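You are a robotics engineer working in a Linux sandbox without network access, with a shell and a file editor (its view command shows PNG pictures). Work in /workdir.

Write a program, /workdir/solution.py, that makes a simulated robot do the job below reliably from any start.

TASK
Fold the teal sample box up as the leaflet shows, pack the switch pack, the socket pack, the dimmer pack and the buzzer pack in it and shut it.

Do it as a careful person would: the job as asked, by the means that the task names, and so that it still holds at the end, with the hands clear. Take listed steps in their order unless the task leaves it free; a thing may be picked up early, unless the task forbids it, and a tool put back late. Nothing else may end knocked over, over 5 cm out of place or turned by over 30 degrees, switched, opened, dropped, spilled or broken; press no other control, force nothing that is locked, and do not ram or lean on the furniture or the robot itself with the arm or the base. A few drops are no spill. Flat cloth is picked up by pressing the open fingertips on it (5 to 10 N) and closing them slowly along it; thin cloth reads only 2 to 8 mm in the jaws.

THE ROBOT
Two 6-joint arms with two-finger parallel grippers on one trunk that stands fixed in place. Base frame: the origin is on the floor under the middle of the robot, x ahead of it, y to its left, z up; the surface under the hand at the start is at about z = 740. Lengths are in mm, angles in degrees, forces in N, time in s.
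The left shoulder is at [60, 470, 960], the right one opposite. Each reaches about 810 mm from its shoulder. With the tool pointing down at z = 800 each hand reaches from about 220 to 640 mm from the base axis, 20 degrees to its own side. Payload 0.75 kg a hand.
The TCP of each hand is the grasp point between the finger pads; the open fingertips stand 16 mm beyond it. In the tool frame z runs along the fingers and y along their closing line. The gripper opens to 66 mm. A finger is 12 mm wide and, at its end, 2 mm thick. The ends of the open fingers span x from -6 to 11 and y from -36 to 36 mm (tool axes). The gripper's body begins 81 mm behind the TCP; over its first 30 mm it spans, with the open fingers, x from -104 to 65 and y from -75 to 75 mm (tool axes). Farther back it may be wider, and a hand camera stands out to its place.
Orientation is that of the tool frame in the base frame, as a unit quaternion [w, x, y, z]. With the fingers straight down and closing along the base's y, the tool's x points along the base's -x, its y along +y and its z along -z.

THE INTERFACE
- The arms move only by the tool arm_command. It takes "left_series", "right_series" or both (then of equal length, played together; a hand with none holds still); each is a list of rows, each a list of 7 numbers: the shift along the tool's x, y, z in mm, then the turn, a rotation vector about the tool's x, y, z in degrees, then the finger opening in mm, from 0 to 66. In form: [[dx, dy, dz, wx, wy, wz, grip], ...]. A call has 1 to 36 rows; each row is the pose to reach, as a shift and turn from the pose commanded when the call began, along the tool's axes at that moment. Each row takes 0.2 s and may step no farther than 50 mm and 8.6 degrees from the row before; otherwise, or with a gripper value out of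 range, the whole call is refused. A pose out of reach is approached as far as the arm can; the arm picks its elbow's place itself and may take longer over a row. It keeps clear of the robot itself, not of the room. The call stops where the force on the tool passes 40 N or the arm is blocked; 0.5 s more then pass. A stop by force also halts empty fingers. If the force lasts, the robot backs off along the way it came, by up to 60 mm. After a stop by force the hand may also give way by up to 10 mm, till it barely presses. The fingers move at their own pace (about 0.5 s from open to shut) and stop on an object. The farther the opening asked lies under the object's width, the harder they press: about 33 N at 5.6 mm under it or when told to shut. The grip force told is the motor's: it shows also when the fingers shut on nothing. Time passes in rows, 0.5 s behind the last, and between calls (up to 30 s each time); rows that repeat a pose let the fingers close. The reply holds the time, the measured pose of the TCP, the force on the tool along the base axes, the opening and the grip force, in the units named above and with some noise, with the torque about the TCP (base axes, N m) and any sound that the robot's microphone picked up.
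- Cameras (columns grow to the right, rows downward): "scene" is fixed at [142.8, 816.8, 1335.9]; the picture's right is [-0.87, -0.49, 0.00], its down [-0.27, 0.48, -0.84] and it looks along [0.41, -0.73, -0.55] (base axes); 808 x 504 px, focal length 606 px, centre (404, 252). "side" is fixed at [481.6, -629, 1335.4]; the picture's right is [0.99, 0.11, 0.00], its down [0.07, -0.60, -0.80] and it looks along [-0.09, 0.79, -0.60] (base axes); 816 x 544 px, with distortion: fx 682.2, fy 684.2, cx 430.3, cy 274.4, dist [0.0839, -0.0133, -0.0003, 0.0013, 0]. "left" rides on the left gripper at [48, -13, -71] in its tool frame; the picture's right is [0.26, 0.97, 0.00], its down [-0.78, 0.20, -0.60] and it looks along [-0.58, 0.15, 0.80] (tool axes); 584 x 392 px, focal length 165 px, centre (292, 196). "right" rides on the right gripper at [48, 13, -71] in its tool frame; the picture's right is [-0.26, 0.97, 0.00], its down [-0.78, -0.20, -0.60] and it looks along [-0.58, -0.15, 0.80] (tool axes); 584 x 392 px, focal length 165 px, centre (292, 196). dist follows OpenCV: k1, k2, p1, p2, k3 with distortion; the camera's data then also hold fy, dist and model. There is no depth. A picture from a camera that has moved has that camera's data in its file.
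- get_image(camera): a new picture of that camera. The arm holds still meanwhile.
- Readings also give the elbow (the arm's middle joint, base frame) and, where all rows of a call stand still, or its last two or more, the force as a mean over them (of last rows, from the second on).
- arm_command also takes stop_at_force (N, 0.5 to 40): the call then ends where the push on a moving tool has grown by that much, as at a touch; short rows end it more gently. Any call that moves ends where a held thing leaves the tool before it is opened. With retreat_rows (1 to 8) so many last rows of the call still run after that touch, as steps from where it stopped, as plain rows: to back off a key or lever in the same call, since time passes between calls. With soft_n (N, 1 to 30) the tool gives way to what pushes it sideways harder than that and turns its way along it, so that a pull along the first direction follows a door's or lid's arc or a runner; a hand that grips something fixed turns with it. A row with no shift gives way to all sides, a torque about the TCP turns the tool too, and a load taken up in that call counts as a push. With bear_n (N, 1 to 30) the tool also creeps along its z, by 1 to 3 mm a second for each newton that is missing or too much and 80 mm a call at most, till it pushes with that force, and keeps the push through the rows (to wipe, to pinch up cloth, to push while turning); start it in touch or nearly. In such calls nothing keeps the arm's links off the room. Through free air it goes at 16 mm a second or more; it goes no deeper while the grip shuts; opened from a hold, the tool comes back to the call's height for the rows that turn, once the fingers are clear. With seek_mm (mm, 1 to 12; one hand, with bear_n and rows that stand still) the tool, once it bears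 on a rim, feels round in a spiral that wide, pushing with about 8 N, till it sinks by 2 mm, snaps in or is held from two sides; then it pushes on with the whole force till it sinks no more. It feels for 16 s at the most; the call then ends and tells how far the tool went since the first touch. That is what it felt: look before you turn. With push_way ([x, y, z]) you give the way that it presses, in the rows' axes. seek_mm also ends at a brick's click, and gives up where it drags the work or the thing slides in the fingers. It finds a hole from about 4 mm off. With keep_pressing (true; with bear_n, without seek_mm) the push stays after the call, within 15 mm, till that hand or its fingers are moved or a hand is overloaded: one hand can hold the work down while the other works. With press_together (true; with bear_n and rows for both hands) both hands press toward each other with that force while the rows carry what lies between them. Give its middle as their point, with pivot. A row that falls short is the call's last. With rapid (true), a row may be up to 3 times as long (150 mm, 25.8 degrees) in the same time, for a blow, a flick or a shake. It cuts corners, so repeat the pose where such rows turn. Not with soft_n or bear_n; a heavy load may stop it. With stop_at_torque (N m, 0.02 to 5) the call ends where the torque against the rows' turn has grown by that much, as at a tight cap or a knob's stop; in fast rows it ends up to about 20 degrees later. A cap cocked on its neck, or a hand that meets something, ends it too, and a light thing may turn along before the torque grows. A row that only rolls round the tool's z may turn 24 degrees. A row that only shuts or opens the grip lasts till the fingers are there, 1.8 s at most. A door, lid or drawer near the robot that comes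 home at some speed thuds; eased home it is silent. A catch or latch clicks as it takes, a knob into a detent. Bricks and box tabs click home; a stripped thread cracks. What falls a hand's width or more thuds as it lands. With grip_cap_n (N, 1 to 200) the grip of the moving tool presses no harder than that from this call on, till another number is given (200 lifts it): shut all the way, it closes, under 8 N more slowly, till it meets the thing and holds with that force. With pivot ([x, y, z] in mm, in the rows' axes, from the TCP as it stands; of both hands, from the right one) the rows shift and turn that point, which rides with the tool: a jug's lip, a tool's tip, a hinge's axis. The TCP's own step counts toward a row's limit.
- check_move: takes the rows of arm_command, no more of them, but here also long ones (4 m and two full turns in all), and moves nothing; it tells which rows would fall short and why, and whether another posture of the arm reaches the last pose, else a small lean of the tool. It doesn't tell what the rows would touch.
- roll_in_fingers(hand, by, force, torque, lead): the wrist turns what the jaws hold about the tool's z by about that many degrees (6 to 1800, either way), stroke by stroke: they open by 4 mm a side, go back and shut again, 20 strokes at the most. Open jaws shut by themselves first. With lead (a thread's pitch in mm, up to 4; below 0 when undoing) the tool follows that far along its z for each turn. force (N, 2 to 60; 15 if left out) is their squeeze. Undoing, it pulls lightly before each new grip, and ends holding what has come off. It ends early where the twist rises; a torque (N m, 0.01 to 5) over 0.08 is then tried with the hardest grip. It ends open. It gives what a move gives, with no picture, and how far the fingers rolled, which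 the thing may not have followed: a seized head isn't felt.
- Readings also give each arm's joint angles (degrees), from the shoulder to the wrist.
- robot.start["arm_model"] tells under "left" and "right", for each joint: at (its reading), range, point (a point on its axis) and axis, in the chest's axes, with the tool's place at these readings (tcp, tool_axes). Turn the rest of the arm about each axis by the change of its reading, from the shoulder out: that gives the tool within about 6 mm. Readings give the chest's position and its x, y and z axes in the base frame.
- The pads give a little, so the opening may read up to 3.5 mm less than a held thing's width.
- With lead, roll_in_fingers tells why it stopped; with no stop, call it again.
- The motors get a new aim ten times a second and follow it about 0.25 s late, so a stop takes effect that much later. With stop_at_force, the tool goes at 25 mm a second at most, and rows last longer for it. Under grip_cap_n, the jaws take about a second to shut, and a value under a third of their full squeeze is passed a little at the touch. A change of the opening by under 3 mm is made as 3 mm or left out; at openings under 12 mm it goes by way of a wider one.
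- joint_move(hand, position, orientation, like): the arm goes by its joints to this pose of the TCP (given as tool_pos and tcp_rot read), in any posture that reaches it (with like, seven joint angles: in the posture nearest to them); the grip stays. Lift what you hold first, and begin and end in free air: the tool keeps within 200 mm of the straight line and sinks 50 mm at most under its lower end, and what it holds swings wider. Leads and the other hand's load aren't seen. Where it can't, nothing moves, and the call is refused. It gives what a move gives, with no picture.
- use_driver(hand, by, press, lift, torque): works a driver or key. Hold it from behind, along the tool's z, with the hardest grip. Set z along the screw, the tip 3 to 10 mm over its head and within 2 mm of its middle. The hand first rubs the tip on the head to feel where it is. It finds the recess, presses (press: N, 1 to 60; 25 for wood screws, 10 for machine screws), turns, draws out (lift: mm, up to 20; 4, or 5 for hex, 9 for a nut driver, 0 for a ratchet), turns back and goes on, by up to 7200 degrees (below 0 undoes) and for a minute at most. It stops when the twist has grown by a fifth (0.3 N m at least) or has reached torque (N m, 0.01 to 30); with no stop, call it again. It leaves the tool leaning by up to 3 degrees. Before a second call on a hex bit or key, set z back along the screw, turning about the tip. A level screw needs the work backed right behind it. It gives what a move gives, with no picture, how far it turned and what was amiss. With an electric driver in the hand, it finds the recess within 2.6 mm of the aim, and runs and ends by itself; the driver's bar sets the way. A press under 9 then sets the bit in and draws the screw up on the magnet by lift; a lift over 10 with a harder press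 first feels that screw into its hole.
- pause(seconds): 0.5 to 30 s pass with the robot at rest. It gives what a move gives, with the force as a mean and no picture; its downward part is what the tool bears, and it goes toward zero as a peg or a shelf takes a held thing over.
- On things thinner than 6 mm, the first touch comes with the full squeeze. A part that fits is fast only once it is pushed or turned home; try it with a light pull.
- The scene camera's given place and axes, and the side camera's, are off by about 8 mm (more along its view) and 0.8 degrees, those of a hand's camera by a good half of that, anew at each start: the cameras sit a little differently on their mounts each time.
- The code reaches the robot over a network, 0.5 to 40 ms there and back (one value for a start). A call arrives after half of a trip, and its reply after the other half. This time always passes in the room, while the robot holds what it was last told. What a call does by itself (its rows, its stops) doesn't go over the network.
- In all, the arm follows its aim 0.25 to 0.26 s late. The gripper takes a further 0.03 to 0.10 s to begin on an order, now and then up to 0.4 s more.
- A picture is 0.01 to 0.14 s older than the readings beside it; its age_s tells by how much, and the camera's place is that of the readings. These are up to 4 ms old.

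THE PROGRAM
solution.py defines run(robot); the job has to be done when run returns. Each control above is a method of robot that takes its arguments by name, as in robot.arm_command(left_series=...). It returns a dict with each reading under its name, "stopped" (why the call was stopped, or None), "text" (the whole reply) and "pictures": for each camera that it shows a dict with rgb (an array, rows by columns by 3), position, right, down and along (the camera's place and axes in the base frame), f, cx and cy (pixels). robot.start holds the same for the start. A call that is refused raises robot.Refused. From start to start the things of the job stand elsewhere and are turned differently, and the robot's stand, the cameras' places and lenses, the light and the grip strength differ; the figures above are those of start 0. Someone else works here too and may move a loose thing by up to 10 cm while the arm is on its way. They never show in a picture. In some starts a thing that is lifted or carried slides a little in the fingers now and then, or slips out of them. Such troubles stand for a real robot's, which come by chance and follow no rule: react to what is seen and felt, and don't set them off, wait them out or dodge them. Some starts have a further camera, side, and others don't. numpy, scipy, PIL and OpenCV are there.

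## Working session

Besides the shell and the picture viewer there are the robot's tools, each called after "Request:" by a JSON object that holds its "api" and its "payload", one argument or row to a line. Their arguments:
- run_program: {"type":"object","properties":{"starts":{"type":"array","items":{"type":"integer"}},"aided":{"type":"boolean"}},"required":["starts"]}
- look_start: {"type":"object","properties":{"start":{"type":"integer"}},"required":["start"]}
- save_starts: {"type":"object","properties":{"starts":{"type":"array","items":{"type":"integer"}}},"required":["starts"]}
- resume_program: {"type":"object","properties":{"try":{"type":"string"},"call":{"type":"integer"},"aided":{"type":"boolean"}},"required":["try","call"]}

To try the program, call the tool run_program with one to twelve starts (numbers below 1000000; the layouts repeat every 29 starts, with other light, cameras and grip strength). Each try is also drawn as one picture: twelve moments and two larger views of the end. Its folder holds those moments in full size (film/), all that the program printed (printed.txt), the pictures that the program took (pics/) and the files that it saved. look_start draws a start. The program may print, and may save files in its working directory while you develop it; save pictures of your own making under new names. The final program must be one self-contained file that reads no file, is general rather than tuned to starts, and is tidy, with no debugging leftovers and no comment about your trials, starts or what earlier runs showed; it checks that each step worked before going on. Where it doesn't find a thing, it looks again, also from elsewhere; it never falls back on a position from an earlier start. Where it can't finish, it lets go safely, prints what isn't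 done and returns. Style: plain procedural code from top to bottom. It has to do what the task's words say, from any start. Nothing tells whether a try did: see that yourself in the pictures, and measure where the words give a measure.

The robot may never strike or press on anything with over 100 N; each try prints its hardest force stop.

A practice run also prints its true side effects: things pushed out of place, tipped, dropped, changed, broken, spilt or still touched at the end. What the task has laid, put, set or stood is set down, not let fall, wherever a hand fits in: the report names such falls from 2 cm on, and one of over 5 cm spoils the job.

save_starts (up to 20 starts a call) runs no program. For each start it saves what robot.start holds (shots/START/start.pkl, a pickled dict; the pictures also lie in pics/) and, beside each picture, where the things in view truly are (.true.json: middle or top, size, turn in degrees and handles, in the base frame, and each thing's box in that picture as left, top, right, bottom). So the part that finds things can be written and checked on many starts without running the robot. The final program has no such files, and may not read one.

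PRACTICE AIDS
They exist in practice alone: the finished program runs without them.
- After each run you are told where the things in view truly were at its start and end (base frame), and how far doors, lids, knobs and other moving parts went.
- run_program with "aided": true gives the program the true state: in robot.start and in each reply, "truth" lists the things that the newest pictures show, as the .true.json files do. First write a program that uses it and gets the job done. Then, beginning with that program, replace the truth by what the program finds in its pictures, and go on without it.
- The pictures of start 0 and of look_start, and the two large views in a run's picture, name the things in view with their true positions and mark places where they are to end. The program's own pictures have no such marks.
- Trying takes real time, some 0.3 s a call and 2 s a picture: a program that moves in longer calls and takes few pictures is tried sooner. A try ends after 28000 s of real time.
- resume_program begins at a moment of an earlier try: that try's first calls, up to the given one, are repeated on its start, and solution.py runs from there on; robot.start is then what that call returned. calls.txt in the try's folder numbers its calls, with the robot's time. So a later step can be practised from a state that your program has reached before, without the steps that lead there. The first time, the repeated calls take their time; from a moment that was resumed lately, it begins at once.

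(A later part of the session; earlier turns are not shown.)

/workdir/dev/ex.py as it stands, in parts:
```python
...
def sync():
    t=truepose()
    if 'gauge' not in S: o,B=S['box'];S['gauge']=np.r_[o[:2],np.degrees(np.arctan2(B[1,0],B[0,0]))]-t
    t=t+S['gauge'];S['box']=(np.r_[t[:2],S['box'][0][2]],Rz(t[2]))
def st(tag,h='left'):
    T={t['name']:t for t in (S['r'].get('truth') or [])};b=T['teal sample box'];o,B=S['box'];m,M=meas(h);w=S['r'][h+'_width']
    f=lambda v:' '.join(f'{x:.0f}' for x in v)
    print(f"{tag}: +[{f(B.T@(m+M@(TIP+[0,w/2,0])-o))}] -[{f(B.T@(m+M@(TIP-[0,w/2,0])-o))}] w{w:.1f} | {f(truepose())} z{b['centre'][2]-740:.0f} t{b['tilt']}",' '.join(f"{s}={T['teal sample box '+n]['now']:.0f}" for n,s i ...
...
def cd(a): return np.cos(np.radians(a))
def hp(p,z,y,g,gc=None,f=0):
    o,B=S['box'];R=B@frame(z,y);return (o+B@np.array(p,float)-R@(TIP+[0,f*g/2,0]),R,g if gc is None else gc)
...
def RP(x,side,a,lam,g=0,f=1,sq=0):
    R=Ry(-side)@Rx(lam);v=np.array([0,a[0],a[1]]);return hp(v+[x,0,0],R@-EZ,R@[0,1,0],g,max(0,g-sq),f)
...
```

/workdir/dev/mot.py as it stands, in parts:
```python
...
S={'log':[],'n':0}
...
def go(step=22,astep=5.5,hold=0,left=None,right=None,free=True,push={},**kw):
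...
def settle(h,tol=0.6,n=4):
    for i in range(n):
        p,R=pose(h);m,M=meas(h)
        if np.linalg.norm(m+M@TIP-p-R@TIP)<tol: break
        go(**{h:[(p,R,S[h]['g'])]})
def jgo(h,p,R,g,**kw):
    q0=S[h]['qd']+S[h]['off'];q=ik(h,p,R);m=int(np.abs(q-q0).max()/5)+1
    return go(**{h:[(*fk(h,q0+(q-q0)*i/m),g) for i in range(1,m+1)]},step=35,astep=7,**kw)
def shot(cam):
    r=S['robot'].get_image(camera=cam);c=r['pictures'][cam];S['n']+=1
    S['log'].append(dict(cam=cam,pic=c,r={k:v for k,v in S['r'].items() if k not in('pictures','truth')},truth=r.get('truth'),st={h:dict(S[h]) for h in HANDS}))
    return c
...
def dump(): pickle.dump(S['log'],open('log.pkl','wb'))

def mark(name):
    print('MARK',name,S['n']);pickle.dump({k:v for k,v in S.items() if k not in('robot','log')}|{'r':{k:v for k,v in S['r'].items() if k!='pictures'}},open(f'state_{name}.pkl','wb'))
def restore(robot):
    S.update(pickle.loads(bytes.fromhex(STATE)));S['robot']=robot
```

```bash
cd /workdir/dev; cat mk.sh; cat kin.py; cat mot.py
```

```text
#!/bin/bash
# usage: mk.sh [-s run name] files...
cd /workdir/dev
if [ "$1" = "-s" ]; then
python3 -c "
import glob,pickle
f=glob.glob('/workdir/runs/$2*/state_$3.pkl')[0];b=open(f,'rb').read();print('STATE=%r'%b.hex())
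import sys;print('resume',f.split('/')[-2],pickle.loads(b)['n'],file=sys.stderr)" > ../solution.py; shift 3
else : > ../solution.py; fi
cat "$@" >> ../solution.py
import numpy as np
from scipy.spatial.transform import Rotation as Rot
def q2R(q): return Rot.from_quat([q[1],q[2],q[3],q[0]]).as_matrix()
def rv(v): return Rot.from_rotvec(np.radians(v)).as_matrix()
def lg(R): return np.degrees(Rot.from_matrix(R).as_rotvec())
def Rx(a):
    c,s=np.cos(np.radians(a)),np.sin(np.radians(a)); return np.array([[1,0,0],[0,c,-s],[0,s,c]])
def Ry(a):
    c,s=np.cos(np.radians(a)),np.sin(np.radians(a)); return np.array([[c,0,s],[0,1,0],[-s,0,c]])
def Rz(a):
    c,s=np.cos(np.radians(a)),np.sin(np.radians(a)); return np.array([[c,-s,0],[s,c,0],[0,0,1]])
SGN={'left':1,'right':-1}
UP,OFF,FORE,HAND=300.0,59.55,300.0,199.7
QLO=np.array([-175,-104,2,-175,-105,-175.]);QHI=np.array([175,70,178,175,126,175.])
TOOL=Ry(90)
def fk(h,q,full=False):
    s=SGN[h];sh=np.array([60,470.*s,960])
    R=Rz(-s*q[0])@Ry(q[1]);e=sh+R@[OFF,0,UP]
    R=R@Ry(q[2]-90);w=e+R@[FORE,0,0]
    R=R@Rx(-s*q[3])@Ry(q[4])@Rx(-s*q[5])
    p=w+R@[HAND,0,0]
    if full: return p,R@TOOL,e,w
    return p,R@TOOL
def ik(h,p,R,like=None):
    s=SGN[h];d=p-R[:,2]*HAND-np.array([60,470.*s,960])
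    az=np.degrees(np.arctan2(d[1],d[0]));r=np.hypot(d[0],d[1]);L=np.hypot(UP,OFF);D=np.hypot(r,d[2])
    c=(L*L+D*D-FORE*FORE)/(2*L*D)
    if abs(c)>1: return None
    el=np.degrees(np.arctan2(d[2],r)+np.arccos(c))
    q1=90-el-np.degrees(np.arctan2(OFF,UP))
    fp=-np.degrees(np.arctan2(d[2]-L*np.sin(np.radians(el)),r-L*np.cos(np.radians(el))))
    M=(Rz(az)@Ry(fp)).T@R@TOOL.T
    b=np.degrees(np.arccos(np.clip(M[0,0],-1,1)));a=np.degrees(np.arctan2(M[1,0],-M[2,0]));g=np.degrees(np.arctan2(M[0,1],M[0,2]))
    q=np.array([-s*az,q1,fp-q1+90,-s*a,b,-s*g])
    if like is not None:
        q2=q.copy();q2[3]=(q[3]+360)%360-180;q2[4]=-b;q2[5]=(q[5]+360)%360-180
        if np.abs(q2-like).sum()<np.abs(q-like).sum(): q=q2
    return q
def q6(r,h): return np.delete(np.array(r[h+'_joint angles'],float),2)
import time, pickle
S={'log':[],'n':0}
HANDS=('left','right')
ELO=np.array([-.17,.1,-.1,-.17,-.27,-.22]);EHI=np.array([.17,2.1,.8,.17,.27,.22])
KQ=np.radians([200,220,220,60,100,20])
DOWN=np.diag([-1.,1,-1]);EZ=np.array([0,0,1.]);TIP=np.array([3.8,0,16])
def unit(v):
    v=np.asarray(v,float);return v/np.linalg.norm(v)
def frame(z,y):
    z=unit(z);y=unit(np.asarray(y,float)-z*np.dot(y,z));return np.column_stack([np.cross(y,z),y,z])
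def jac(h,q,at=np.zeros(3)):
    p,R=fk(h,q);J=np.zeros((6,6));t=p+R@at
    for j in range(6):
        d=q.copy();d[j]+=0.01;p1,R1=fk(h,d);J[:3,j]=(p1+R1@at-t)/.01;J[3:,j]=lg(R1@R.T)/.01
    return J
def qread(r,h):
    q=q6(r,h);p,R=fk(h,q);J=jac(h,q);w=np.array([1/.12]*3+[1/.06]*3);A=J*w[:,None]
    e=np.r_[np.array(r[h+'_tool_pos'])-p,lg(q2R(r[h+'_tcp_rot'])@R.T)]*w
    return q+np.linalg.solve(A.T@A+np.eye(6)/.035**2,A.T@e)
def init(robot):
    S['robot']=robot;r=robot.start;S['r']=r
    for h in HANDS:
        q=qread(r,h);S[h]=dict(qc=q-(ELO+EHI)/2,q=q,qm=q.copy(),qd=q.copy(),g=r[h+'_width'],off=np.zeros(6))
BODY=np.array([[0,y,-90,23] for y in (-60,-30,0,30,60)]+[[50,0,-84,24],[-90,0,-120,34],[-55,0,-125,27],[-10,0,-120,33],[0,0,-160,37],[0,0,-200,35]],float)
FING=np.array([[3,2,8,7],[1,7,-12,13],[0,13,-34,20],[0,17,-58,26]],float)
def spheres(h,q,g):
    p,R,e,w=fk(h,q,True);f=FING+[0,g/2,0,0];T=np.vstack([f,f*[1,-1,1,1],BODY])
    return np.vstack([np.c_[p+T[:,:3]@R.T,T[:,3]],[[*(w+(e-w)*t),31] for t in (.15,.3,.45,.6,.8,1)]])
def gaps(a,b):
    hh=(np.linalg.norm(a[:,None,:3]-b[None,:,:3],axis=2)-a[:,None,3]-b[None,:,3]).min()
    return hh,(np.hypot(np.maximum(a[:,0]-200,0),np.maximum(a[:,2]-835,0))-a[:,3]).min()
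def pose(h): return fk(h,S[h]['qd']+S[h]['off'])
def meas(h): return fk(h,S[h]['qm']+S[h]['off'])
def path(h,wps,step,astep):
    p,R=pose(h);out=[]
    for p1,R1,g1 in wps:
        p1=np.array(p1,float);w=lg(R.T@R1)
        n=max(1,int(np.ceil(max(np.linalg.norm(p1-p)/step,np.linalg.norm(w)/astep)-1e-6)))
        out+=[(p+(p1-p)*i/n,R@rv(w*i/n),g1) for i in range(1,n+1)]
        p,R=p1,R1
    return out
def go(step=22,astep=5.5,hold=0,left=None,right=None,free=True,push={},**kw):
    P={h:path(h,w,step,astep) for h,w in (('left',left),('right',right)) if w}
    n=max(len(v) for v in P.values())+hold
    for h in P: P[h]+=[P[h][-1]]*(n-len(P[h]))
    for k in range(0,n,30):
        a={};end={}
        for h in P:
            c=S[h];p0,R0=fk(h,c['qc']);q=c['q'].copy();e=np.clip(q-c['qc']+c.get('f',0),ELO,EHI);rows=[]
            for p,R,g in P[h][k:k+30]:
                qd=ik(h,p,R,q+c['off'])
                if qd is None: raise RuntimeError(f'{h} cannot reach {np.round(p)}')
                ot=HANDS[h=='left'];gp=gaps(spheres(h,qd,min(g,66)),spheres(ot,S[ot]['qd']+S[ot]['off'],S[ot]['g']))
                if (len(P)==1 and gp[0]<0) or gp[1]<0 or (qd<QLO).any() or (qd>QHI).any(): raise RuntimeError(f'{h} at {np.round(p)} gaps {np.round(gp)} q {np.round(qd)}')
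                qd=qd-c['off'];e=np.clip(e-12*(qd-q)*(EHI-ELO),ELO,EHI);q=qd;f=np.zeros(6)
                if h in push:
                    f=jac(h,q,TIP)[:3].T@np.array(push[h],float)*(0.0573/KQ)
                    e=np.clip(e-4*f*(EHI-ELO),ELO,EHI)
                pc,Rc=fk(h,qd-e+f);rows.append([float(x) for x in (*(R0.T@(pc-p0)),*lg(R0.T@Rc),g)])
            a[h+'_series']=rows;end[h]=(q,q-e+f,g,e,f)
        A={x:np.vstack([[0]*6+[v[0][6]],v]) for x,v in a.items()}
        m=np.ceil(np.max([np.maximum(np.linalg.norm(np.diff(v[:,:3],axis=0),axis=1)/46,np.linalg.norm(np.diff(v[:,3:6],axis=0),axis=1)/8.2) for v in A.values()],0)+1e-9).astype(int)
        a={x:[(v[i]+(v[i+1]-v[i])*j/m[i]).tolist() for i in range(len(m)) for j in range(1,m[i]+1)] for x,v in A.items()}
        r=S['robot'].arm_command(**a,**kw);S['r']=r;S['n']+=1
        for h in HANDS:
            c=S[h];q=qread(r,h);
            if h in P and not r['stopped'] and np.abs(q-end[h][0]).max()>4: print('SHORT',h,np.round(q-end[h][0],1),r['text'][-200:])
            moved=np.abs(q-c['qm'])>0.2;c['qm']=q
            if r['stopped'] and (h in P or 'measured one' in r['stopped']):
                c.update(q=q,qd=q.copy(),qc=q-(0 if 'measured one' in r['stopped'] else (ELO+EHI)/2),f=0)
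            elif h in P:
                qd,qc,g,e,f=end[h];fr=free and h not in push
                if fr:
                    at=((e<=ELO+1e-6)|(e>=EHI-1e-6))&moved
                    qc=np.where(at,qc+0.7*np.clip(q-qd,-.5,.5),q-np.clip(q-qc,ELO,EHI))
                c.update(q=q.copy() if fr else qd.copy(),qd=qd,qc=qc,g=g,f=f)
        if r['stopped']: print('STOP',r['stopped'][:110]);break
    return r
def settle(h,tol=0.6,n=4):
    for i in range(n):
        p,R=pose(h);m,M=meas(h)
        if np.linalg.norm(m+M@TIP-p-R@TIP)<tol: break
        go(**{h:[(p,R,S[h]['g'])]})
def jgo(h,p,R,g,**kw):
    q0=S[h]['qd']+S[h]['off'];q=ik(h,p,R);m=int(np.abs(q-q0).max()/5)+1
    return go(**{h:[(*fk(h,q0+(q-q0)*i/m),g) for i in range(1,m+1)]},step=35,astep=7,**kw)
def shot(cam):
    r=S['robot'].get_image(camera=cam);c=r['pictures'][cam];S['n']+=1
    S['log'].append(dict(cam=cam,pic=c,r={k:v for k,v in S['r'].items() if k not in('pictures','truth')},truth=r.get('truth'),st={h:dict(S[h]) for h in HANDS}))
    return c
SHORT={'left side':'LS','right side':'RS','left front ear':'LF','right front ear':'RF','left back ear':'LB','right back ear':'RB','front wall':'FW','wall top':'WT','inner wall':'IW','back wall':'BW','lid':'LID','left lid wing':'LW','right lid wing':'RW','lid flap':'FL'}
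def tr(tag='',show=True):
    T={t['name']:t for t in (S['r'].get('truth') or [])}
    b=T.get('teal sample box')
    if show: print(tag,'TRUE',(b['centre'],b['yaw'],b['tilt']) if b else None,' '.join(f"{s}={T['teal sample box '+n]['now']:.0f}" for n,s in SHORT.items() if 'teal sample box '+n in T and abs(T['teal sample box '+n]['now'])>=0.5))
    return T
def rep(h,tag='',at=TIP):
    r=S['r'];p,R=pose(h);m,M=meas(h);o,B=S['box']
    print(tag,h[0],'tip',np.round(B.T@(m+M@at-o),1),'err',np.round(B.T@(m+M@at-p-R@at),1),'F',np.round(B.T@r[h+'_ft_force']),'w',r[h+'_width'],*[l for l in r['text'].split('\n') if any(w in l for w in ('click','thud','sound','heard'))])
def dump(): pickle.dump(S['log'],open('log.pkl','wb'))

def mark(name):
    print('MARK',name,S['n']);pickle.dump({k:v for k,v in S.items() if k not in('robot','log')}|{'r':{k:v for k,v in S['r'].items() if k!='pictures'}},open(f'state_{name}.pkl','wb'))
def restore(robot):
    S.update(pickle.loads(bytes.fromhex(STATE)));S['robot']=robot
```

```bash
cd /workdir/dev; cat cal.py; cat ex.py; cat e1.py; cat dry.py; cat crop.py
```

```text
import cv2
from scipy.ndimage import map_coordinates
from scipy.optimize import least_squares
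HALF=[[0,-175],[29,-175],[30,-178],[61,-178],[62,-175],[78.5,-175],[81.5,-126],[81.5,-119],[85,-119],[88.5,-126.5],[122.3,-126.5],[132.3,-106.3],[132.3,-66],[134.2,-66],[134.2,66],[132.3,66],[132.3,102.8],[122.3,123],[87.5,123],[84,119],[80,119],[79.7,124.9],[88.2,127.1],[95.8,132],[103.2,139.5],[112.4,153],[121.7,171.2],[121.7,224.1],[79.9,240.7],[80,248],[74.7,248.2],[63.1,289],[0,289]]
RC=np.array([[.2563,.9666,0],[-.7759,.2057,-.5964],[-.5765,.1528,.8027]]).T
def mount(rgb,h):
    o=corners(rgb,h);m=0
    for k,ref in ((0,[8.9,0,16]),(1,[-1.3,0,16])):
        r=[RC@np.r_[(o[j][k]-[291.5,195.5])/164.8,1] for j in range(2)];x=np.linalg.lstsq(np.c_[-r[0],r[1]],[0,66.5,0],rcond=None)[0];m=m+(np.array(ref)-(r[0]*x[0]+r[1]*x[1])/2)*(.65,.35)[k]
    R=Rot.from_matrix(RC).as_matrix()
    if h=='right': m=m*[1,-1,1];R=np.diag([1,-1,1])@R@np.diag([-1,1,1])
    return m,R
def outline(H):
    H=np.array(H,float);return np.vstack([H,H[-2:0:-1]*[-1,1]])
def samples(poly,step=5):
    P=[];Tn=[];I=[]
    for i,(a,b) in enumerate(zip(poly,np.roll(poly,-1,0))):
        L=np.linalg.norm(b-a)
        if L<8: continue
        n=int((L-4)/step)+1
        for t in (np.arange(n)+.5)/n: s=(2+t*(L-4))/L;P.append(a+(b-a)*s);Tn.append((b-a)/L);I.append((i,s))
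    return np.array(P),np.array(Tn),np.array(I)
def teal(rgb):
    f=cv2.GaussianBlur(rgb.astype(np.float32),(0,0),0.7);return (f[...,1]+f[...,2])/2-f[...,0]-np.maximum(0,f[...,2]-f[...,1]-15)*1.5,f.max(2)
def pr(R,t,P,c):
    X=(P-t)@R;z=np.where(X[:,2]>5,X[:,2],np.nan);return np.stack([c['cx']-.5+c['f']*X[:,0]/z,c['cy']-.5+c['f']*X[:,1]/z],1)
def track(c,R,t,poly,z=3.0,ranges=(30,20,10,5,3,3)):
    L,V=teal(c['rgb']);P2,T2,I=samples(poly);P=np.c_[P2,np.full(len(P2),z)];Tn=np.c_[T2,np.zeros(len(P2))];N3=np.cross(Tn,[0,0,1.])
    for rg in ranges:
        u=pr(R,t,P,c);d=pr(R,t,P+Tn*.5,c)-u;n=np.stack([d[:,1],-d[:,0]],1);n/=np.linalg.norm(n,axis=1)[:,None];n*=np.sign(((pr(R,t,P+N3*.5,c)-u)*n).sum(1))[:,None]
        ok=np.isfinite(n).all(1)&(u[:,0]>5)&(u[:,0]<578)&(u[:,1]>5)&(u[:,1]<386)
        s=np.arange(-rg-4,rg+4.01,.5);pts=u[ok,None]+n[ok,None]*s[:,None]
        l=map_coordinates(L,[pts[...,1],pts[...,0]],order=1,mode='nearest');v=map_coordinates(V,[pts[...,1],pts[...,0]],order=1,mode='nearest')
        g=l[:,6:-10]-l[:,10:-6];good=(l[:,:-16]>25)&(l[:,16:]<0.4*l[:,:-16])&(v[:,16:]>0.35*v[:,:-16]);g=np.where(good,g,0)
        k=np.clip(g.argmax(1),1,g.shape[1]-2);ii=np.arange(len(k));a,b,e=g[ii,k-1],g[ii,k],g[ii,k+1];f=(a>0)&(b>8)&(e>0)&(b>=a)&(b>=e)
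        off=s[8:-8][k]+.25*(a-e)/np.where(f,a-2*b+e-1e-6,1)
        idx=np.flatnonzero(ok)[f];tg=u[idx]+n[idx]*off[f,None];nn=n[idx]
        if len(idx)<20: return None
        for it in range(4):
            r=((pr(R,t,P[idx],c)-tg)*nn).sum(1);J=np.zeros((len(r),6))
            for j in range(6):
                dx=np.zeros(6);dx[j]=.01;J[:,j]=(((pr(rv(dx[3:])@R,t+dx[:3],P[idx],c)-tg)*nn).sum(1)-r)/.01
            w=1/(1+(r/(rg/6))**2);H=J.T@(J*w[:,None])+np.eye(6)*.01;dx=-np.linalg.solve(H,J.T@(w*r));R=rv(dx[3:])@R;t=t+dx[:3]
    return dict(R=R,t=t,P=P[idx],tg=tg,n=nn,r=r,I=I[idx],cov=np.linalg.inv(H),N3=N3[idx])
def fit_line(g,a,b,rg):
    d=(b-a)/np.linalg.norm(b-a);n=np.array([d[1],-d[0]]);t=np.linspace(0,1,max(6,int(np.linalg.norm(b-a))))[:,None];s=np.arange(-rg-1,rg+1.01,.25)
    p=(a+(b-a)*t)[:,None]+n*s[:,None];v=map_coordinates(g,[p[...,1],p[...,0]],order=1);gr=v[:,8:]-v[:,:-8];k=np.clip(gr.argmax(1),1,gr.shape[1]-2);i=np.arange(len(k))
    A,Bq,C=gr[i,k-1],gr[i,k],gr[i,k+1];off=s[4:-4][k]+np.clip(.125*(A-C)/(A-2*Bq+C-1e-6),-.25,.25);w=np.clip(Bq,0,40)
    X=np.c_[np.ones(len(t)),t];co=np.array([np.median(off),0])
    for it in range(6): ww=w/(1+((off-X@co)/.4)**2)+1e-6;co=np.linalg.solve(X.T@(X*ww[:,None]),X.T@(ww*off))
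    return a+n*co[0],b+n*(co[0]+co[1])
def cross(l,m):
    H=lambda p:np.r_[p,1];x=np.cross(np.cross(H(l[0]),H(l[1])),np.cross(H(m[0]),H(m[1])));return x[:2]/x[2]
def corners(rgb,h):
    if h=='right': rgb=rgb[:,::-1]
    v=cv2.GaussianBlur(rgb.max(2).astype(np.float32),(0,0),.7);out=[]
    for A0,B,C,D in (((236,152),(0,11),(-28,72),(-70,9)),((346,180),(-6,12),(2,62),(55,31))):
        A0=np.array(A0,float);B,C,D=(np.array(x,float) for x in (B,C,D));segs=[(D,0*D),(0*B,B),(B,C)] if A0[0]<292 else [(C,B),(B,0*B),(0*D,D)]
        P=[];N=[]
        for a,b in segs:
            d=(b-a)/np.linalg.norm(b-a);L=min(np.linalg.norm(b-a),35)
            for t in np.linspace(1,L-1,12): P.append((a+d*t) if np.linalg.norm(a)<np.linalg.norm(b) else b-d*t);N.append([d[1],-d[0]])
        P=np.array(P);N=np.array(N);G=np.mgrid[-26:27,-26:27].reshape(2,-1).T+A0;S_=lambda q:np.log(map_coordinates(v,[q[...,1],q[...,0]],order=1)+15)
        sc=np.clip(S_(G[:,None]+P+2.5*N)-S_(G[:,None]+P-2.5*N),-.2,.5).mean(1);A=G[sc.argmax()]
        ls=[]
        for a,b in segs:
            l=(A+a+(b-a)*.08,A+a+(b-a)*.92) if np.linalg.norm(b-a)>20 else (A+a+(b-a)*.2,A+a+(b-a)*.8)
            for rg in (6 if np.linalg.norm(b-a)>20 else 3,2): l=fit_line(v,*l,rg)
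            ls.append(l)
        if A0[0]>292: ls=ls[::-1]
        out.append((cross(ls[0],ls[1]),cross(ls[1],ls[2]),cross(ls[0],ls[2]),ls,sc.max()))
    return out

def campose(h,q=None):
    c=S[h];p,R=fk(h,(c['qm'] if q is None else q)+c['off']);return R@c['Rm'],p+R@c['m']
def calib_shot(h):
    c=shot(h);o,B=S['box'];R,t=campose(h)
    k=track(c,B.T@R,B.T@(t-o),outline(HALF),ranges=(24,16,10,5,3,3))
    if k is None or len(k['r'])<60 or np.median(np.abs(k['r']))>.25: print('calib miss',h);return
    S['obs'].append((h,S[h]['qm'].copy(),k['t'],k['R'],np.linalg.cholesky(np.linalg.inv(k['cov']*.3**2+np.diag([.25,.25,.25,.05,.05,.05])**2)).T,S['bi']))
    calib_solve()
def calib_solve():
    def res(x):
        out=[]
        for h,q,t,R,L,bi in S['obs']:
            a=x[:12] if h=='left' else x[12:24];b=x[25+3*bi:28+3*bi];B=Rz(b[2]);p,Rt=fk(h,q+a[:6])
            out.append(L@np.r_[B.T@(p+Rt@(S[h]['m0']+a[9:12])-[b[0],b[1],740+x[24]])-t,lg(B.T@Rt@rv(a[6:9])@S[h]['Rm0']@R.T)])
        sd=[.7,.7,.7,2.5,2.5,2.5,.45,.45,.45,.4,.3,.5]
        return np.r_[np.concatenate(out),x[:24]/np.tile(sd,2),x[24]/.5,(x[25:]-S['x'][25:])/30]
    f=least_squares(res,S['x'],loss='soft_l1',f_scale=2,max_nfev=12);x=S['x']=f.x
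    for h,a in (('left',x[:12]),('right',x[12:24])): S[h].update(off=a[:6].copy(),Rm=rv(a[6:9])@S[h]['Rm0'],m=S[h]['m0']+a[9:12])
    S['box']=(np.array([x[-3],x[-2],740+x[24]]),Rz(x[-1]));S['cres']=f.fun[:6*len(S['obs'])].reshape(-1,6)
def calibrate(robot,b):
    for h in HANDS:
        m,R=mount(robot.start['pictures'][h]['rgb'],h);S[h].update(m=m,m0=m,Rm=R,Rm0=R)
    S.update(obs=[],bi=0,x=np.r_[np.zeros(25),b],box=(np.array([b[0],b[1],740.]),Rz(b[2])))
    for h in HANDS: calib_shot(h)
    for h in HANDS:
        s=SGN[h];go(**{HANDS[s>0]:[([330,-s*300,950],DOWN,66)]})
        for (x,y,z),a,t,roll in (((400,200,870),0,0,0),((430,120,830),.7,.4,-70),((380,60,820),.7,-.5,30),((380,260,830),-.2,.4,70),((440,200,820),.2,-.5,-30),((370,60,840),.2,.2,100)):
            p=np.array([x,y if s>0 else 60-y*.45,z],float);rad=unit([p[0]-60,p[1]-s*470,0]);tan=np.cross(EZ,rad)
            R=frame(-EZ+rad*(a+.3*(s<0))+tan*t*s,tan)@Rz(roll*s);jgo(h,p,R,66,hold=1);calib_shot(h)
        go(**{h:[(pose(h)[0]+[0,0,60],pose(h)[1],66)]});jgo(h,np.array([330,s*300,950.]),DOWN,66)
    print('cal',np.round(S['x'],2).tolist(),np.round(np.abs(S['cres']).max(1),1))
def save_state(): print('STATE',repr(pickle.dumps({k:S[k] for k in ('left','right','box')}).hex()))
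def truepose():
    T={t['name'].replace('teal sample box','').strip():t for t in (S['r'].get('truth') or [])}
    c=np.array(T['']['centre'][:2]);num=0j
    for n,a in (('lid',1j),('back wall',1j),('front wall',-1j),('inner wall',-1j),('left side',-1),('right side',1)):
        if n in T: v=np.array(T[n]['centre'][:2])-c;v=complex(*v)/a;num+=v*abs(v)*np.sign((v*np.exp(-1j*np.radians(T['']['yaw']))).real)
    return np.r_[c,np.degrees(np.angle(num))]
def sync():
    t=truepose()
    if 'gauge' not in S: o,B=S['box'];S['gauge']=np.r_[o[:2],np.degrees(np.arctan2(B[1,0],B[0,0]))]-t
    t=t+S['gauge'];S['box']=(np.r_[t[:2],S['box'][0][2]],Rz(t[2]))
def st(tag,h='left'):
    T={t['name']:t for t in (S['r'].get('truth') or [])};b=T['teal sample box'];o,B=S['box'];m,M=meas(h);w=S['r'][h+'_width']
    f=lambda v:' '.join(f'{x:.0f}' for x in v)
    print(f"{tag}: +[{f(B.T@(m+M@(TIP+[0,w/2,0])-o))}] -[{f(B.T@(m+M@(TIP-[0,w/2,0])-o))}] w{w:.1f} | {f(truepose())} z{b['centre'][2]-740:.0f} t{b['tilt']}",' '.join(f"{s}={T['teal sample box '+n]['now']:.0f}" for n,s in SHORT.items() if 'teal sample box '+n in T and abs(T['teal sample box '+n]['now'])>=0.5),*[l for l in S['r']['text'].split('\n') if any(w in l for w in ('click','thud','sound','heard'))])
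def sd(a): return np.sin(np.radians(a))
def cd(a): return np.cos(np.radians(a))
def hp(p,z,y,g,gc=None,f=0):
    o,B=S['box'];R=B@frame(z,y);return (o+B@np.array(p,float)-R@(TIP+[0,f*g/2,0]),R,g if gc is None else gc)
def flap(c,d,s):
    c=np.array(c,float);d=np.array(d,float)
    return lambda u,z,a,g,gc=None:hp(c+d*u+EZ*z,d*sd(a)-EZ*cd(a),-s*(d*cd(a)+EZ*sd(a)),g,gc,s)
def fold_path(L,t0,t1):
    ua=max(L*cd(t0)+sd(t0)*(1.5-.114*L)-(63.2 if t0<12 else 61),-L-4);a=-2.1 if t0<8 else 0;r=np.linspace(1,L,50);out=[];t=t0
    while True:
        X=r*cd(t)+1.5*sd(t)-ua;Z=r*sd(t)-1.5*cd(t)-1.5+(t<12)*.5
        if not out: e0=max(0,Z[-1]*cd(a)-X[-1]*sd(a))
        elif t-a<60: a=np.degrees(np.arctan2(Z[-1],X[-1])-np.arcsin(e0/np.hypot(X[-1],Z[-1])))
        else: a+=np.clip(min(40,np.degrees(np.arctan2(Z[33],X[33])))-a,-2,1)
        e=Z*cd(a)-X*sd(a);g=(X*cd(a)+Z*sd(a)-.114*e)[e>=min(0,e.max())].max()-1
        out.append((t,a,g))
        if t>=t1 or a>41: return ua,out
        t+=1
def cycle(h,c,d,s,L,t0,t1,tag='',hi=None):
    ua,path=fold_path(L,t0,t1);P=flap(c,d,s);D=S['box'][1]@np.array(d,float);_,a0,g=path[0];big=path[-1][0]>95
    go(**{h:([P(ua,hi,a0,66)] if hi else [])+[P(ua,7,a0,66)]},grip_cap_n=14 if big else 8);settle(h,.8,2)
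    go(**{h:[P(ua-.5,4,a0,66)]},push={h:-10*EZ})
    go(**{h:[P(ua,4,a0,g,g-5)]},push={h:-10*EZ-2*D},hold=2);st(tag+f' close {g:.0f}',h)
    way=path[:0:-4][::-1];t,a,g=way[-1]
    go(**{h:[P(ua,4,a,g,max(0,g-4)) for t,a,g in way]},push={h:-(16 if big else 11)*EZ-3*D});st(tag+f' up {t:.0f} {g:.0f}',h)
    back=[w for w in way[::-2] if w[0]>.55*t+3];t,a,g=back[-1];g1=min(66,g+10)
    go(**{h:[P(ua,4,a,g) for t,a,g in back]},push={h:-8*EZ})
    go(**{h:[P(ua,8,a,g,min(66,g+2)),P(ua,9,a,g1),P(ua-10*sd(a),9+10*cd(a),a,g1),P(ua,L*sd(t)+12,0,66)]});st(tag+' rest',h)
def relook(h,tag=''):
    c=shot(h);o,B=S['box'];R,t=campose(h);k=track(c,B.T@R,B.T@(t-o),outline(HALF),ranges=(16,10,5,3,3))
    M=R@k['R'].T;B1=Rz(np.degrees(np.arctan2(M[1,0],M[0,0])));o1=t-B1@k['t']
    print(tag,'look',np.round(B.T@(o1-o),1),np.round(lg(B.T@M),2),len(k['r']))
    S['box']=(np.r_[o1[:2],o[2]],B1)
def ang(n):
    return [t['now'] for t in S['r']['truth'] if t['name']=='teal sample box '+{v:k for k,v in SHORT.items()}[n]][0]
def lean(az,a):
    d=np.array([cd(az),sd(az),0]);return -d*sd(a)-EZ*cd(a),np.cross(EZ,d)
def hold(h,p,az,a,F=14,s=1):
    z,y=lean(az,a);p=np.array(p,float);y=y*s
    P=lambda k:hp(p+k*EZ+[0,0,5*sd(a)],z,y,0)
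    jgo(h,*P(90)[:2],0);go(**{h:[P(5)]});settle(h,1,2);go(**{h:[P(1)]},push={h:-F*EZ});st('hold',h)
def unhold(h,up=70):
    p,R=pose(h);go(**{h:[(p+up*EZ,R,0)]})
def shift(h,sx,to):
    P=lambda z,g:hp([sx*(86 if g else 84),0,z],-EZ,[-1,0,0],g)
    jgo(h,*P(80,40));go(**{h:[P(18,40)]},grip_cap_n=20);settle(h,1,2);go(**{h:[P(18,0)]},hold=5);st('pinch',h)
    S['box']=(np.r_[to[:2],S['box'][0][2]],Rz(to[2]));go(**{h:[P(18,0)]},step=14,astep=4);go(**{h:[P(18,40),P(80,40)]});st('moved',h)
def near(h,w,f=0,axis=False,lim=590):
    p,R,g=w;at=TIP+[0,f*g/2,0];t=p+R@at;sh=np.array([60,470.*SGN[h],960])
    ax=unit(np.cross(-R[:,2],sh-t))
    if axis: ax=R[:,1]*np.sign(ax@R[:,1])
    for a in np.arange(0,50,.5):
        R1=rv(ax*a)@R;p1=t-R1@at
        if np.linalg.norm(p1-R1[:,2]*HAND-sh)<lim: break
    return p1,R1,g

def margin(h,ws,other=None):
    ot=HANDS[h=='left'];o=spheres(ot,S[ot]['qd']+S[ot]['off'],S[ot]['g']) if other is None else other;m=99;last=None
    for p,R,g in ws:
        q=ik(h,p,R)
        if q is None or (last is not None and np.abs(q-last).max()>150): return -99
        m=min(m,*gaps(spheres(h,q,g),o),(q-QLO).min(),(QHI-q).min());last=q
    return m

def hpose(p,az,a,s,k=0):
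    z,y=lean(az,a);return hp(np.array(p,float)+[0,0,k+5*sd(a)],z,y*s,0)
def ear(h,sx,sy,tmax=150,z=20,r=42):
    def P(t,s,g=0,dz=0,out=0):
        n=np.array([sx*cd(t),sy*sd(t),0]);p=np.array([sx*(85-r*sd(t)+out),sy*(65.7+r*cd(t)),z+dz])
        return near(h,hp(p,-EZ,s*n,g),0,True)
    W={s:[P(0,s,34,0,9)]+[P(t,s) for t in range(0,tmax+1,15)] for s in (1,-1)};opts=[];far=np.array([[0,0,5000,1.]])
    for x in (-65,0,65):
      for az in range(-170,-60,20):
        for a in (30,38,46):
          for hs in (-1,1):
            k=([x,-163,3],az,a,hs);w=hpose(*k)
            if margin('right',[w,hpose(*k,70)],far)<5 or (hs>0 and a>30): continue
            o=spheres('right',ik('right',*w[:2]),0)
            opts+=[(min(margin(h,W[s],o),25)+3*(k==S.get('hk')),s,k) for s in W]
    m,s,k=max(opts,key=lambda o:o[0]);print(round(m),s,k)
    if k!=S.get('hk'):
        if S.get('hk'): jgo(h,*hp([0,80,100],-EZ,[0,1,0],16));unhold('right')
        hold('right',k[0],k[1],k[2],s=k[3]);S['hk']=k
    jgo(h,*P(0,s,34,55,9));go(**{h:[P(0,s,34,0,9)]},grip_cap_n=30);go(**{h:[P(0,s,0,0,4)]+[P(0,s)]*4});st('pinch',h)
    go(**{h:[P(t,s) for t in range(0,91,6)]});st('  90',h)
    go(**{h:[P(t,s) for t in range(96,tmax+1,6)]},hold=1);st(' max',h)
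    go(**{h:[P(t,s) for t in range(tmax,77,-6)]+[P(80,s,12),P(80,s,16,0,3),P(80,s,16,55,5)]});st('rest',h)


def iwpoint(h1,h2,h3,rho=40):
    d=lambda a:np.array([-cd(a),sd(a)]);return np.array([-69,1.5])+50*d(h1)+7*d(h1+h2)+rho*d(h1+h2+h3)+1.5*d(h1+h2+h3-90)
def RP(x,side,a,lam,g=0,f=1,sq=0):
    R=Ry(-side)@Rx(lam);v=np.array([0,a[0],a[1]]);return hp(v+[x,0,0],R@-EZ,R@[0,1,0],g,max(0,g-sq),f)
def roll(T0,x=0,side=0):
    hold('left',[20,30,3],110,25,F=16,s=1)
    e=iwpoint(0,T0,0,52);z0=max(4,e[1]-16);Q=lambda a:RP(x,side,a,25)
    jgo('right',*Q([e[0]-14,z0+60]));go(right=[Q([e[0]-14,z0]),Q([e[0]+2,z0])],grip_cap_n=30)
    go(right=[Q(iwpoint(h1,h2,h3)+[dy,0]) for h1,h2,h3,dy in ((10,T0,3,-5),(20,T0+3,6,-3),(30,T0+8,9,-1),(45,35,12,0),(60,42,12,0))]);st('60','right')
    def P(y,z,lam,yb): return RP(x,side,[y,z],lam,min(66,(y-yb)/cd(lam)),1)
    for k in ((-64,84,32,-94),(-54,76,36,-84),(-48,68,36,-79),(-44,60,34,-77),(-42,52,32,-76),(-42,44,28,-75),(-45,36,22,-74)):
        go(right=[P(*k)]);st(str(k),'right')
    mark('w135')
    p,R_=pose('left');go(left=[(p-R_[:,2]*100,R_,0)]);st('free','right')
    for k in ((-50,34,12,-72),(-55,36,5,-71),(-59,38,0,-70.5)):
        go(right=[P(*k)],hold=1);st(str(k),'right')
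    mark('shut')
    for z in (30,22,14):
        go(right=[P(-59.5,z,0,-70.5)],hold=1);st(str(z),'right')
    mark('slid');print(S['r']['text'])
def servo(h,ws,f=0,n=1,lim=10,gain=.8,**kw):
    c=S[h];b=c.get('bias',np.zeros(3))
    for i in range(n):
        go(**{h:[(p+b,R,g) for p,R,g in (ws if i==0 else ws[-1:])]},free=False,**kw);p,R,g=ws[-1];m,M=meas(h)
        e=p+R@(TIP+[0,f*g/2,0])-m-M@(TIP+[0,f*g/2,0]);b=b+gain*e;b*=min(1,lim/np.linalg.norm(b));c['bias']=b
        if np.linalg.norm(e)<1: break
def run(robot):
    restore(robot)
    try:
        sync();x,side=-38,18
        def P(y,z,lam,yb): return RP(x,side,[y,z],lam,min(66,(y-yb)/cd(lam)),1)
        go(right=[P(-57,50,0,-71),P(-36,52,10,-71)],grip_cap_n=30);st('a','right')
        for k in ((-32,40,10,-71),(-38,28,6,-71),(-47,22,3,-71),(-54,20,0,-71),(-58,20,0,-71),(-60,20,0,-70.5)):
            servo('right',[P(*k)],1,2);st(str(k),'right');print(S['r']['text'].split('\n')[-2:]) if 'chest' not in S['r']['text'].split('\n')[-2] else 0
        mark('shut');shot('right')
        go(right=[P(-45,20,0,-75)],hold=2);st('open','right')
    finally: dump()
# dry run of solution.py against a perfect robot (kinematics only); usage: dry.py  (needs embedded STATE)
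import runpy,numpy as np,copy,os
os.chdir('/tmp');G=runpy.run_path('/workdir/solution.py');g=G['run'].__globals__
class Rb:
    def arm_command(s,**a):
        S=g['S'];r=dict(S['r']);r['stopped']=None;r['text']=''
        for h in ('left','right'):
            if h+'_series' in a:
                rows=np.array(a[h+'_series']);d=np.diff(np.vstack([np.zeros(7),rows]),axis=0)
                if np.linalg.norm(d[:,:3],axis=1).max()>50: print('long row')
                p0,R0=g['fk'](h,S[h]['qc']);w=rows[-1];q=g['ik'](h,p0+R0@w[:3],R0@g['rv'](w[3:6]),S[h]['qc'])+(g['ELO']+g['EHI'])/2;p,R=g['fk'](h,q)
                x=g['Rot'].from_matrix(R).as_quat();r.update({h+'_tool_pos':list(p),h+'_tcp_rot':[x[3],*x[:3]],h+'_joint angles':list(np.insert(q,2,0)),h+'_width':w[6]})
        return r
    def pause(s,**a): return g['S']['r']
g["ang"]=lambda n,it=iter([10,10,35,30]*5):next(it)
for n in ('shot','relook','mark','dump','st','sync'): g[n]=lambda *a,**k:None
G['run'](Rb());print('dry ok')
# crop.py <run> <files...> : crops each picture round the teal pixels, writes tmp/a.png
import sys,glob,os,numpy as np,cv2
run=sorted(glob.glob('/workdir/runs/*'),key=os.path.getmtime)[-1] if sys.argv[1]=='last' else sorted(glob.glob('/workdir/runs/'+sys.argv[1]+'*'))[0]
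fs=sorted(f for f in glob.glob(run+'/pics/*.png') if not os.path.basename(f).startswith('000'))
sel=sys.argv[2];fs=eval('fs['+sel+']') if ':' in sel else [fs[int(i)] for i in sel.split(',')];cols=int(sys.argv[3]) if len(sys.argv)>3 else 2
W=int(sys.argv[4]) if len(sys.argv)>4 else 520;ims=[]
for f in fs:
    im=cv2.imread(f);g=im.astype(int);m=((g[...,1]-g[...,2]>25)&(g[...,0]-g[...,2]>20)&(abs(g[...,0]-g[...,1])<25)).astype(np.uint8)
    n,l,s,c=cv2.connectedComponentsWithStats(cv2.dilate(m,np.ones((9,9))));k=1+s[1:,4].argmax() if n>1 else 0;x,y,w,h=s[k,:4]
    r=int(max(w,h/.75)/2+15);cx,cy=x+w//2,y+h//2;im=cv2.getRectSubPix(im,(2*r,int(1.5*r)),(float(cx),float(cy)))
    im=cv2.resize(im,(W,int(W*.75)),interpolation=cv2.INTER_CUBIC);im=(255*(im/255.)**0.75).astype(np.uint8)
    cv2.putText(im,os.path.basename(f)[:-4],(4,16),0,0.5,(0,255,255),1);ims.append(im)
while len(ims)%cols: ims.append(ims[0]*0)
cv2.imwrite('/workdir/tmp/a.png',np.vstack([np.hstack(ims[i:i+cols]) for i in range(0,len(ims),cols)]))
```

View /workdir/start0/pics/000_side.png

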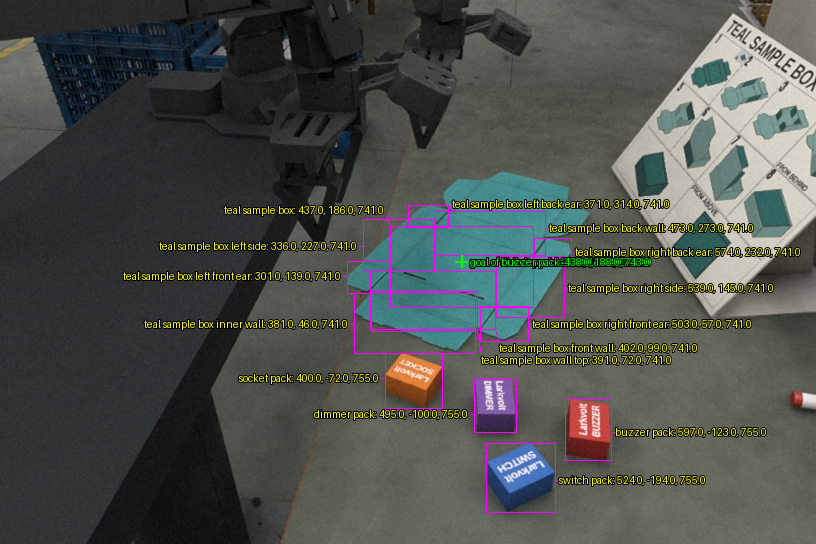

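```bash
cd /workdir/dev; cat > e1.py <<'E'
def run(robot):
    restore(robot)
    try:
        sync();x,side=-38,22;S['right']['bias']=np.zeros(3)
        def P(y,z,lam,yb,sq=0): return RP(x,side,[y,z],lam,min(66,(y-yb)/cd(lam)),1,sq)
        go(right=[P(-60,24,0,-70.5,5)],grip_cap_n=200,hold=4);st('a','right');print(S['r']['text'])
        go(right=[P(-60,24,0,-70.5,11)],hold=4);st('b','right');print(S['r']['text'][-400:])
        mark('sq')
        go(right=[P(-45,24,0,-75)],hold=4);st('open','right');shot('right');shot('scene')
    finally: dump()
E
./mk.sh -s 035 shut kin.py mot.py cal.py ex.py e1.py; python3 dry.py
```

```text
dry okresume 035_start16 233
```

Request:
{"api": "resume_program", "payload": {
  "try": "035_start16",
  "call": 233,
  "aided": true
}}

```text
start 16: the program ran to its end; ended at 478 s after 5 calls; force stops 0; side effects: kit inner is still touched; picture: runs/036_start16/film.png
truly, at the start (base frame, mm): teal sample box middle [423.0, 178.0, 741.0], turned 14.0 degrees; switch pack middle [312.0, -122.0, 755.0], turned -141.0 degrees; teal sample box inside top [422.0, 179.0, 743.0], turned 14.0 degrees; socket pack middle [529.0, -322.0, 755.0], turned -31.0 degrees; dimmer pack middle [405.0, -119.0, 755.0], turned 99.0 degrees; buzzer pack middle [434.0, -339.0, 755.0], turned 89.0 degrees; teal sample box left front ear middle [340.0, 59.0, 741.0], turned to -0.0 degrees (shut 90.0, open 0.0); teal sample box left side middle [317.0, 151.0, 741.0], turned to -0.0 degrees (shut 90.0, open 0.0); teal sample box front wall middle [446.0, 86.0, 741.0], turned to -0.0 degrees (shut 90.0, open 0.0); teal sample box left back ear middle [294.0, 242.0, 741.0], turned to 0.0 degrees (shut 90.0, open 0.0); teal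 sample box wall top middle [453.0, 59.0, 741.0], turned to -0.0 degrees (shut 90.0, open 0.0); teal sample box inner wall middle [460.0, 32.0, 741.0], turned to -0.0 degrees (shut 90.0, open 0.0); teal sample box back wall middle [399.0, 269.0, 741.0], turned to -0.0 degrees (shut 90.0, open 0.0); teal sample box left lid wing middle [282.0, 334.0, 741.0], turned to 0.0 degrees (shut 90.0, open 0.0); teal sample box right front ear middle [552.0, 113.0, 741.0], turned to -0.0 degrees (shut 90.0, open 0.0); teal sample box right side middle [528.0, 205.0, 741.0], turned to -0.0 degrees (shut 90.0, open 0.0)
truly, at the end (base frame, mm): teal sample box middle [384.0, 150.0, 741.0], turned 0.0 degrees; switch pack middle [312.0, -122.0, 755.0], turned -141.0 degrees; teal sample box inside top [384.0, 152.0, 743.0], turned 0.0 degrees; socket pack middle [529.0, -322.0, 755.0], turned -31.0 degrees; dimmer pack middle [405.0, -119.0, 755.0], turned 99.0 degrees; buzzer pack middle [434.0, -339.0, 755.0], turned 89.0 degrees; teal sample box left front ear middle [329.0, 84.0, 767.0], turned to 89.4 degrees (shut 90.0, open 0.0); teal sample box wall top middle [384.0, 82.0, 792.0], turned to 77.1 degrees (shut 90.0, open 0.0); teal sample box inner wall middle [384.0, 98.0, 772.0], turned to 73.9 degrees (shut 90.0, open 0.0); teal sample box front wall middle [384.0, 80.0, 767.0], turned to 87.9 degrees (shut 90.0, open 0.0); teal sample box left side middle [299.0, 150.0, 767.0], turned to 88.2 degrees (shut 90.0, open 0.0); teal sample box right back ear middle [441.0, 222.0, 767.0], turned to 77.3 degrees (shut 90.0, open 0.0); teal sample box left back ear middle [327.0, 221.0, 767.0], turned to 78.4 degrees (shut 90.0, open 0.0); teal sample box back wall middle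 [384.0, 244.0, 742.0], turned to 0.0 degrees (shut 90.0, open 0.0); teal sample box right side middle [469.0, 150.0, 767.0], turned to 88.2 degrees (shut 90.0, open 0.0); teal sample box lid middle [384.0, 333.0, 742.0], turned to -0.0 degrees (shut 90.0, open 0.0)
truly, parts that move: teal sample box left front ear turns from 90 (shut) to 0 (open) degrees: -0 at the start, -0 to 92.9 on the way, 89.4 at the end; teal sample box left side turns from 90 (shut) to 0 (open) degrees: -0 at the start, -0 to 89.9 on the way, 88.2 at the end; teal sample box front wall turns from 90 (shut) to 0 (open) degrees: -0 at the start, -0 to 90.6 on the way, 87.9 at the end; teal sample box left back ear turns from 90 (shut) to 0 (open) degrees: 0 at the start, 0 to 78.5 on the way, 78.4 at the end; teal sample box wall top turns from 90 (shut) to 0 (open) degrees: -0 at the start, -0 to 95 on the way, 77.1 at the end; teal sample box inner wall turns from 90 (shut) to 0 (open) degrees: -0 at the start, -0 to 86.6 on the way, 73.9 at the end; teal sample box back wall turns from 90 (shut) to 0 (open) degrees: -0 at the start, -0 to 3.3 on the way, 0 at the end; teal sample box left lid wing turns from 90 (shut) to 0 (open) degrees: 0 at the start, 0 to 0 on the way, 0 at the end
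a: +[-37 -54 32] -[-37 -70 32] w15.8 | 384 147 -0 z9 t4 LS=89 RS=89 LF=90 LB=78 RB=77 FW=89 WT=83 IW=82 BW=2 LID=0
time_s: 475.2
left_tool_pos: [383.8, 218.4, 847.9]
left_tcp_rot: [0.121, 0.802, -0.56, 0.167]
left_ft_force: [0.3, -1.3, 0.7]
left_mean force: [0.36, -0.16, 0.18]
left_torque: [-0.02, 0.03, 0.04]
left_width: 0.0
left_gripper_force: 0.2
left_joint angles: [30.6, 13.5, 0.0, 120.1, 30.2, 31.3, 116.7]
left_elbow: [170.0, 404.8, 1238.1]
right_tool_pos: [344.2, 82.0, 788.8]
right_tcp_rot: [0.174, 0.005, 0.985, 0.014]
right_ft_force: [11.4, 28.7, -4.2]
right_mean force: [12.03, 28.36, -3.78]
right_torque: [-0.18, 0.32, -0.14]
right_width: 15.8
right_gripper_force: 23.7
right_joint angles: [68.4, 63.4, 0.0, 39.0, -19.1, 69.6, 74.4]
right_elbow: [168.0, -196.0, 1041.0]
right joints allow a turn about the tool's z of: [100.0, -250.0]
chest position: [-0.0, 0.1, 960.0]
chest axes: [[1.0, 0.0, 0.0], [0.0, 1.0, 0.0], [0.0, 0.0, 1.0]]
stops so far: 5, the hardest at 40 N
b: +[-37 -54 35] -[-37 -69 35] w15.1 | 384 148 -0 z11 t5 LS=89 RS=89 LF=90 LB=78 RB=77 FW=89 WT=80 IW=87 BW=3 LID=1
[-7.68, -20.56, 2.59]
right_torque: [0.58, -0.07, 0.06]
right_width: 15.1
right_gripper_force: 21.5
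right_joint angles: [68.5, 63.6, 0.0, 38.1, -19.4, 70.6, 74.1]
right_elbow: [168.0, -195.0, 1039.9]
right joints allow a turn about the tool's z of: [100.0, -240.0]
chest position: [-0.0, 0.1, 960.0]
chest axes: [[1.0, 0.0, 0.0], [0.0, 1.0, 0.0], [0.0, 0.0, 1.0]]
stops so far: 5, the hardest at 40 N
MARK sq 235
open: +[-37 -43 28] -[-37 -74 27] w30.2 | 384 150 0 z1 t0 LS=88 RS=88 LF=89 LB=78 RB=77 FW=88 WT=77 IW=74
```

```bash
cd /workdir/dev; ls ../runs/036_start16/pics; cat ../runs/036_start16/printed.txt | head -3; python3 crop.py last 0,1 2 700
```

```text
291_right.json
291_right.png
292_scene.json
292_scene.png
a: +[-37 -54 32] -[-37 -70 32] w15.8 | 384 147 -0 z9 t4 LS=89 RS=89 LF=90 LB=78 RB=77 FW=89 WT=83 IW=82 BW=2 LID=0
time_s: 475.2
left_tool_pos: [383.8, 218.4, 847.9]
```

View /workdir/tmp/a.png

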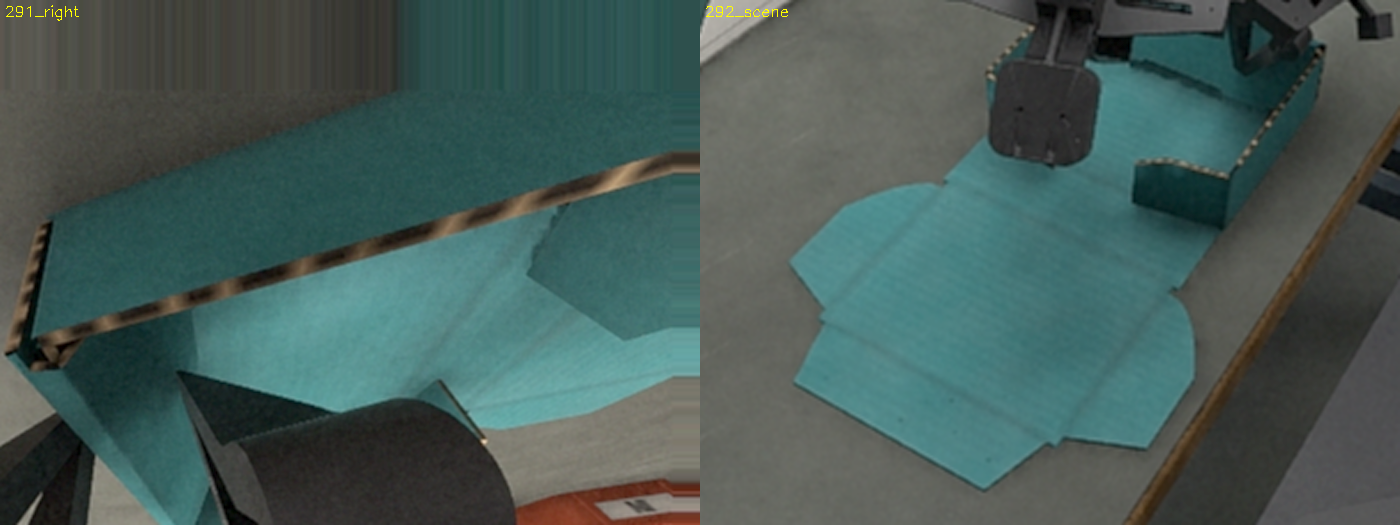

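```bash
cd /workdir/dev
cat > e1.py <<'E'
def run(robot):
    restore(robot)
    try:
        sync();x,side=-38,22;S['right']['bias']=np.zeros(3)
        def P(y,z,lam,yb,sq=0): return RP(x,side,[y,z],lam,min(66,(y-yb)/cd(lam)),1,sq)
        go(right=[P(-42,24,0,-80)],hold=3);st('open','right')
        go(right=[P(-42,80,0,-85),hp([-30,-170,110],[0.3,0.2,-1],[0,1,0],0)]);st('free','right');sync()
        mark('free')
        L=lambda z,g,y=-65.5,sq=0:hp([30,y,z],[0,-.0,-1],[0,1,0],g,max(0,g-sq))
        jgo('left',*L(100,60));go(left=[L(40,60)]);settle('left');st('L')
        go(left=[L(40,0)],hold=5);st('sq40');sync()
        go(left=[L(35,0)],hold=1);st('35')
        go(left=[L(30,0)],hold=1);st('30')
        go(left=[L(22,0)],hold=1);st('22');mark('lsq')
        go(left=[L(22,30)],hold=4);st('open');shot('left')
    finally: dump()
E
./mk.sh -s 036 sq kin.py mot.py cal.py ex.py e1.py; python3 dry.py
```

```text
dry okresume 036_start16 235
```

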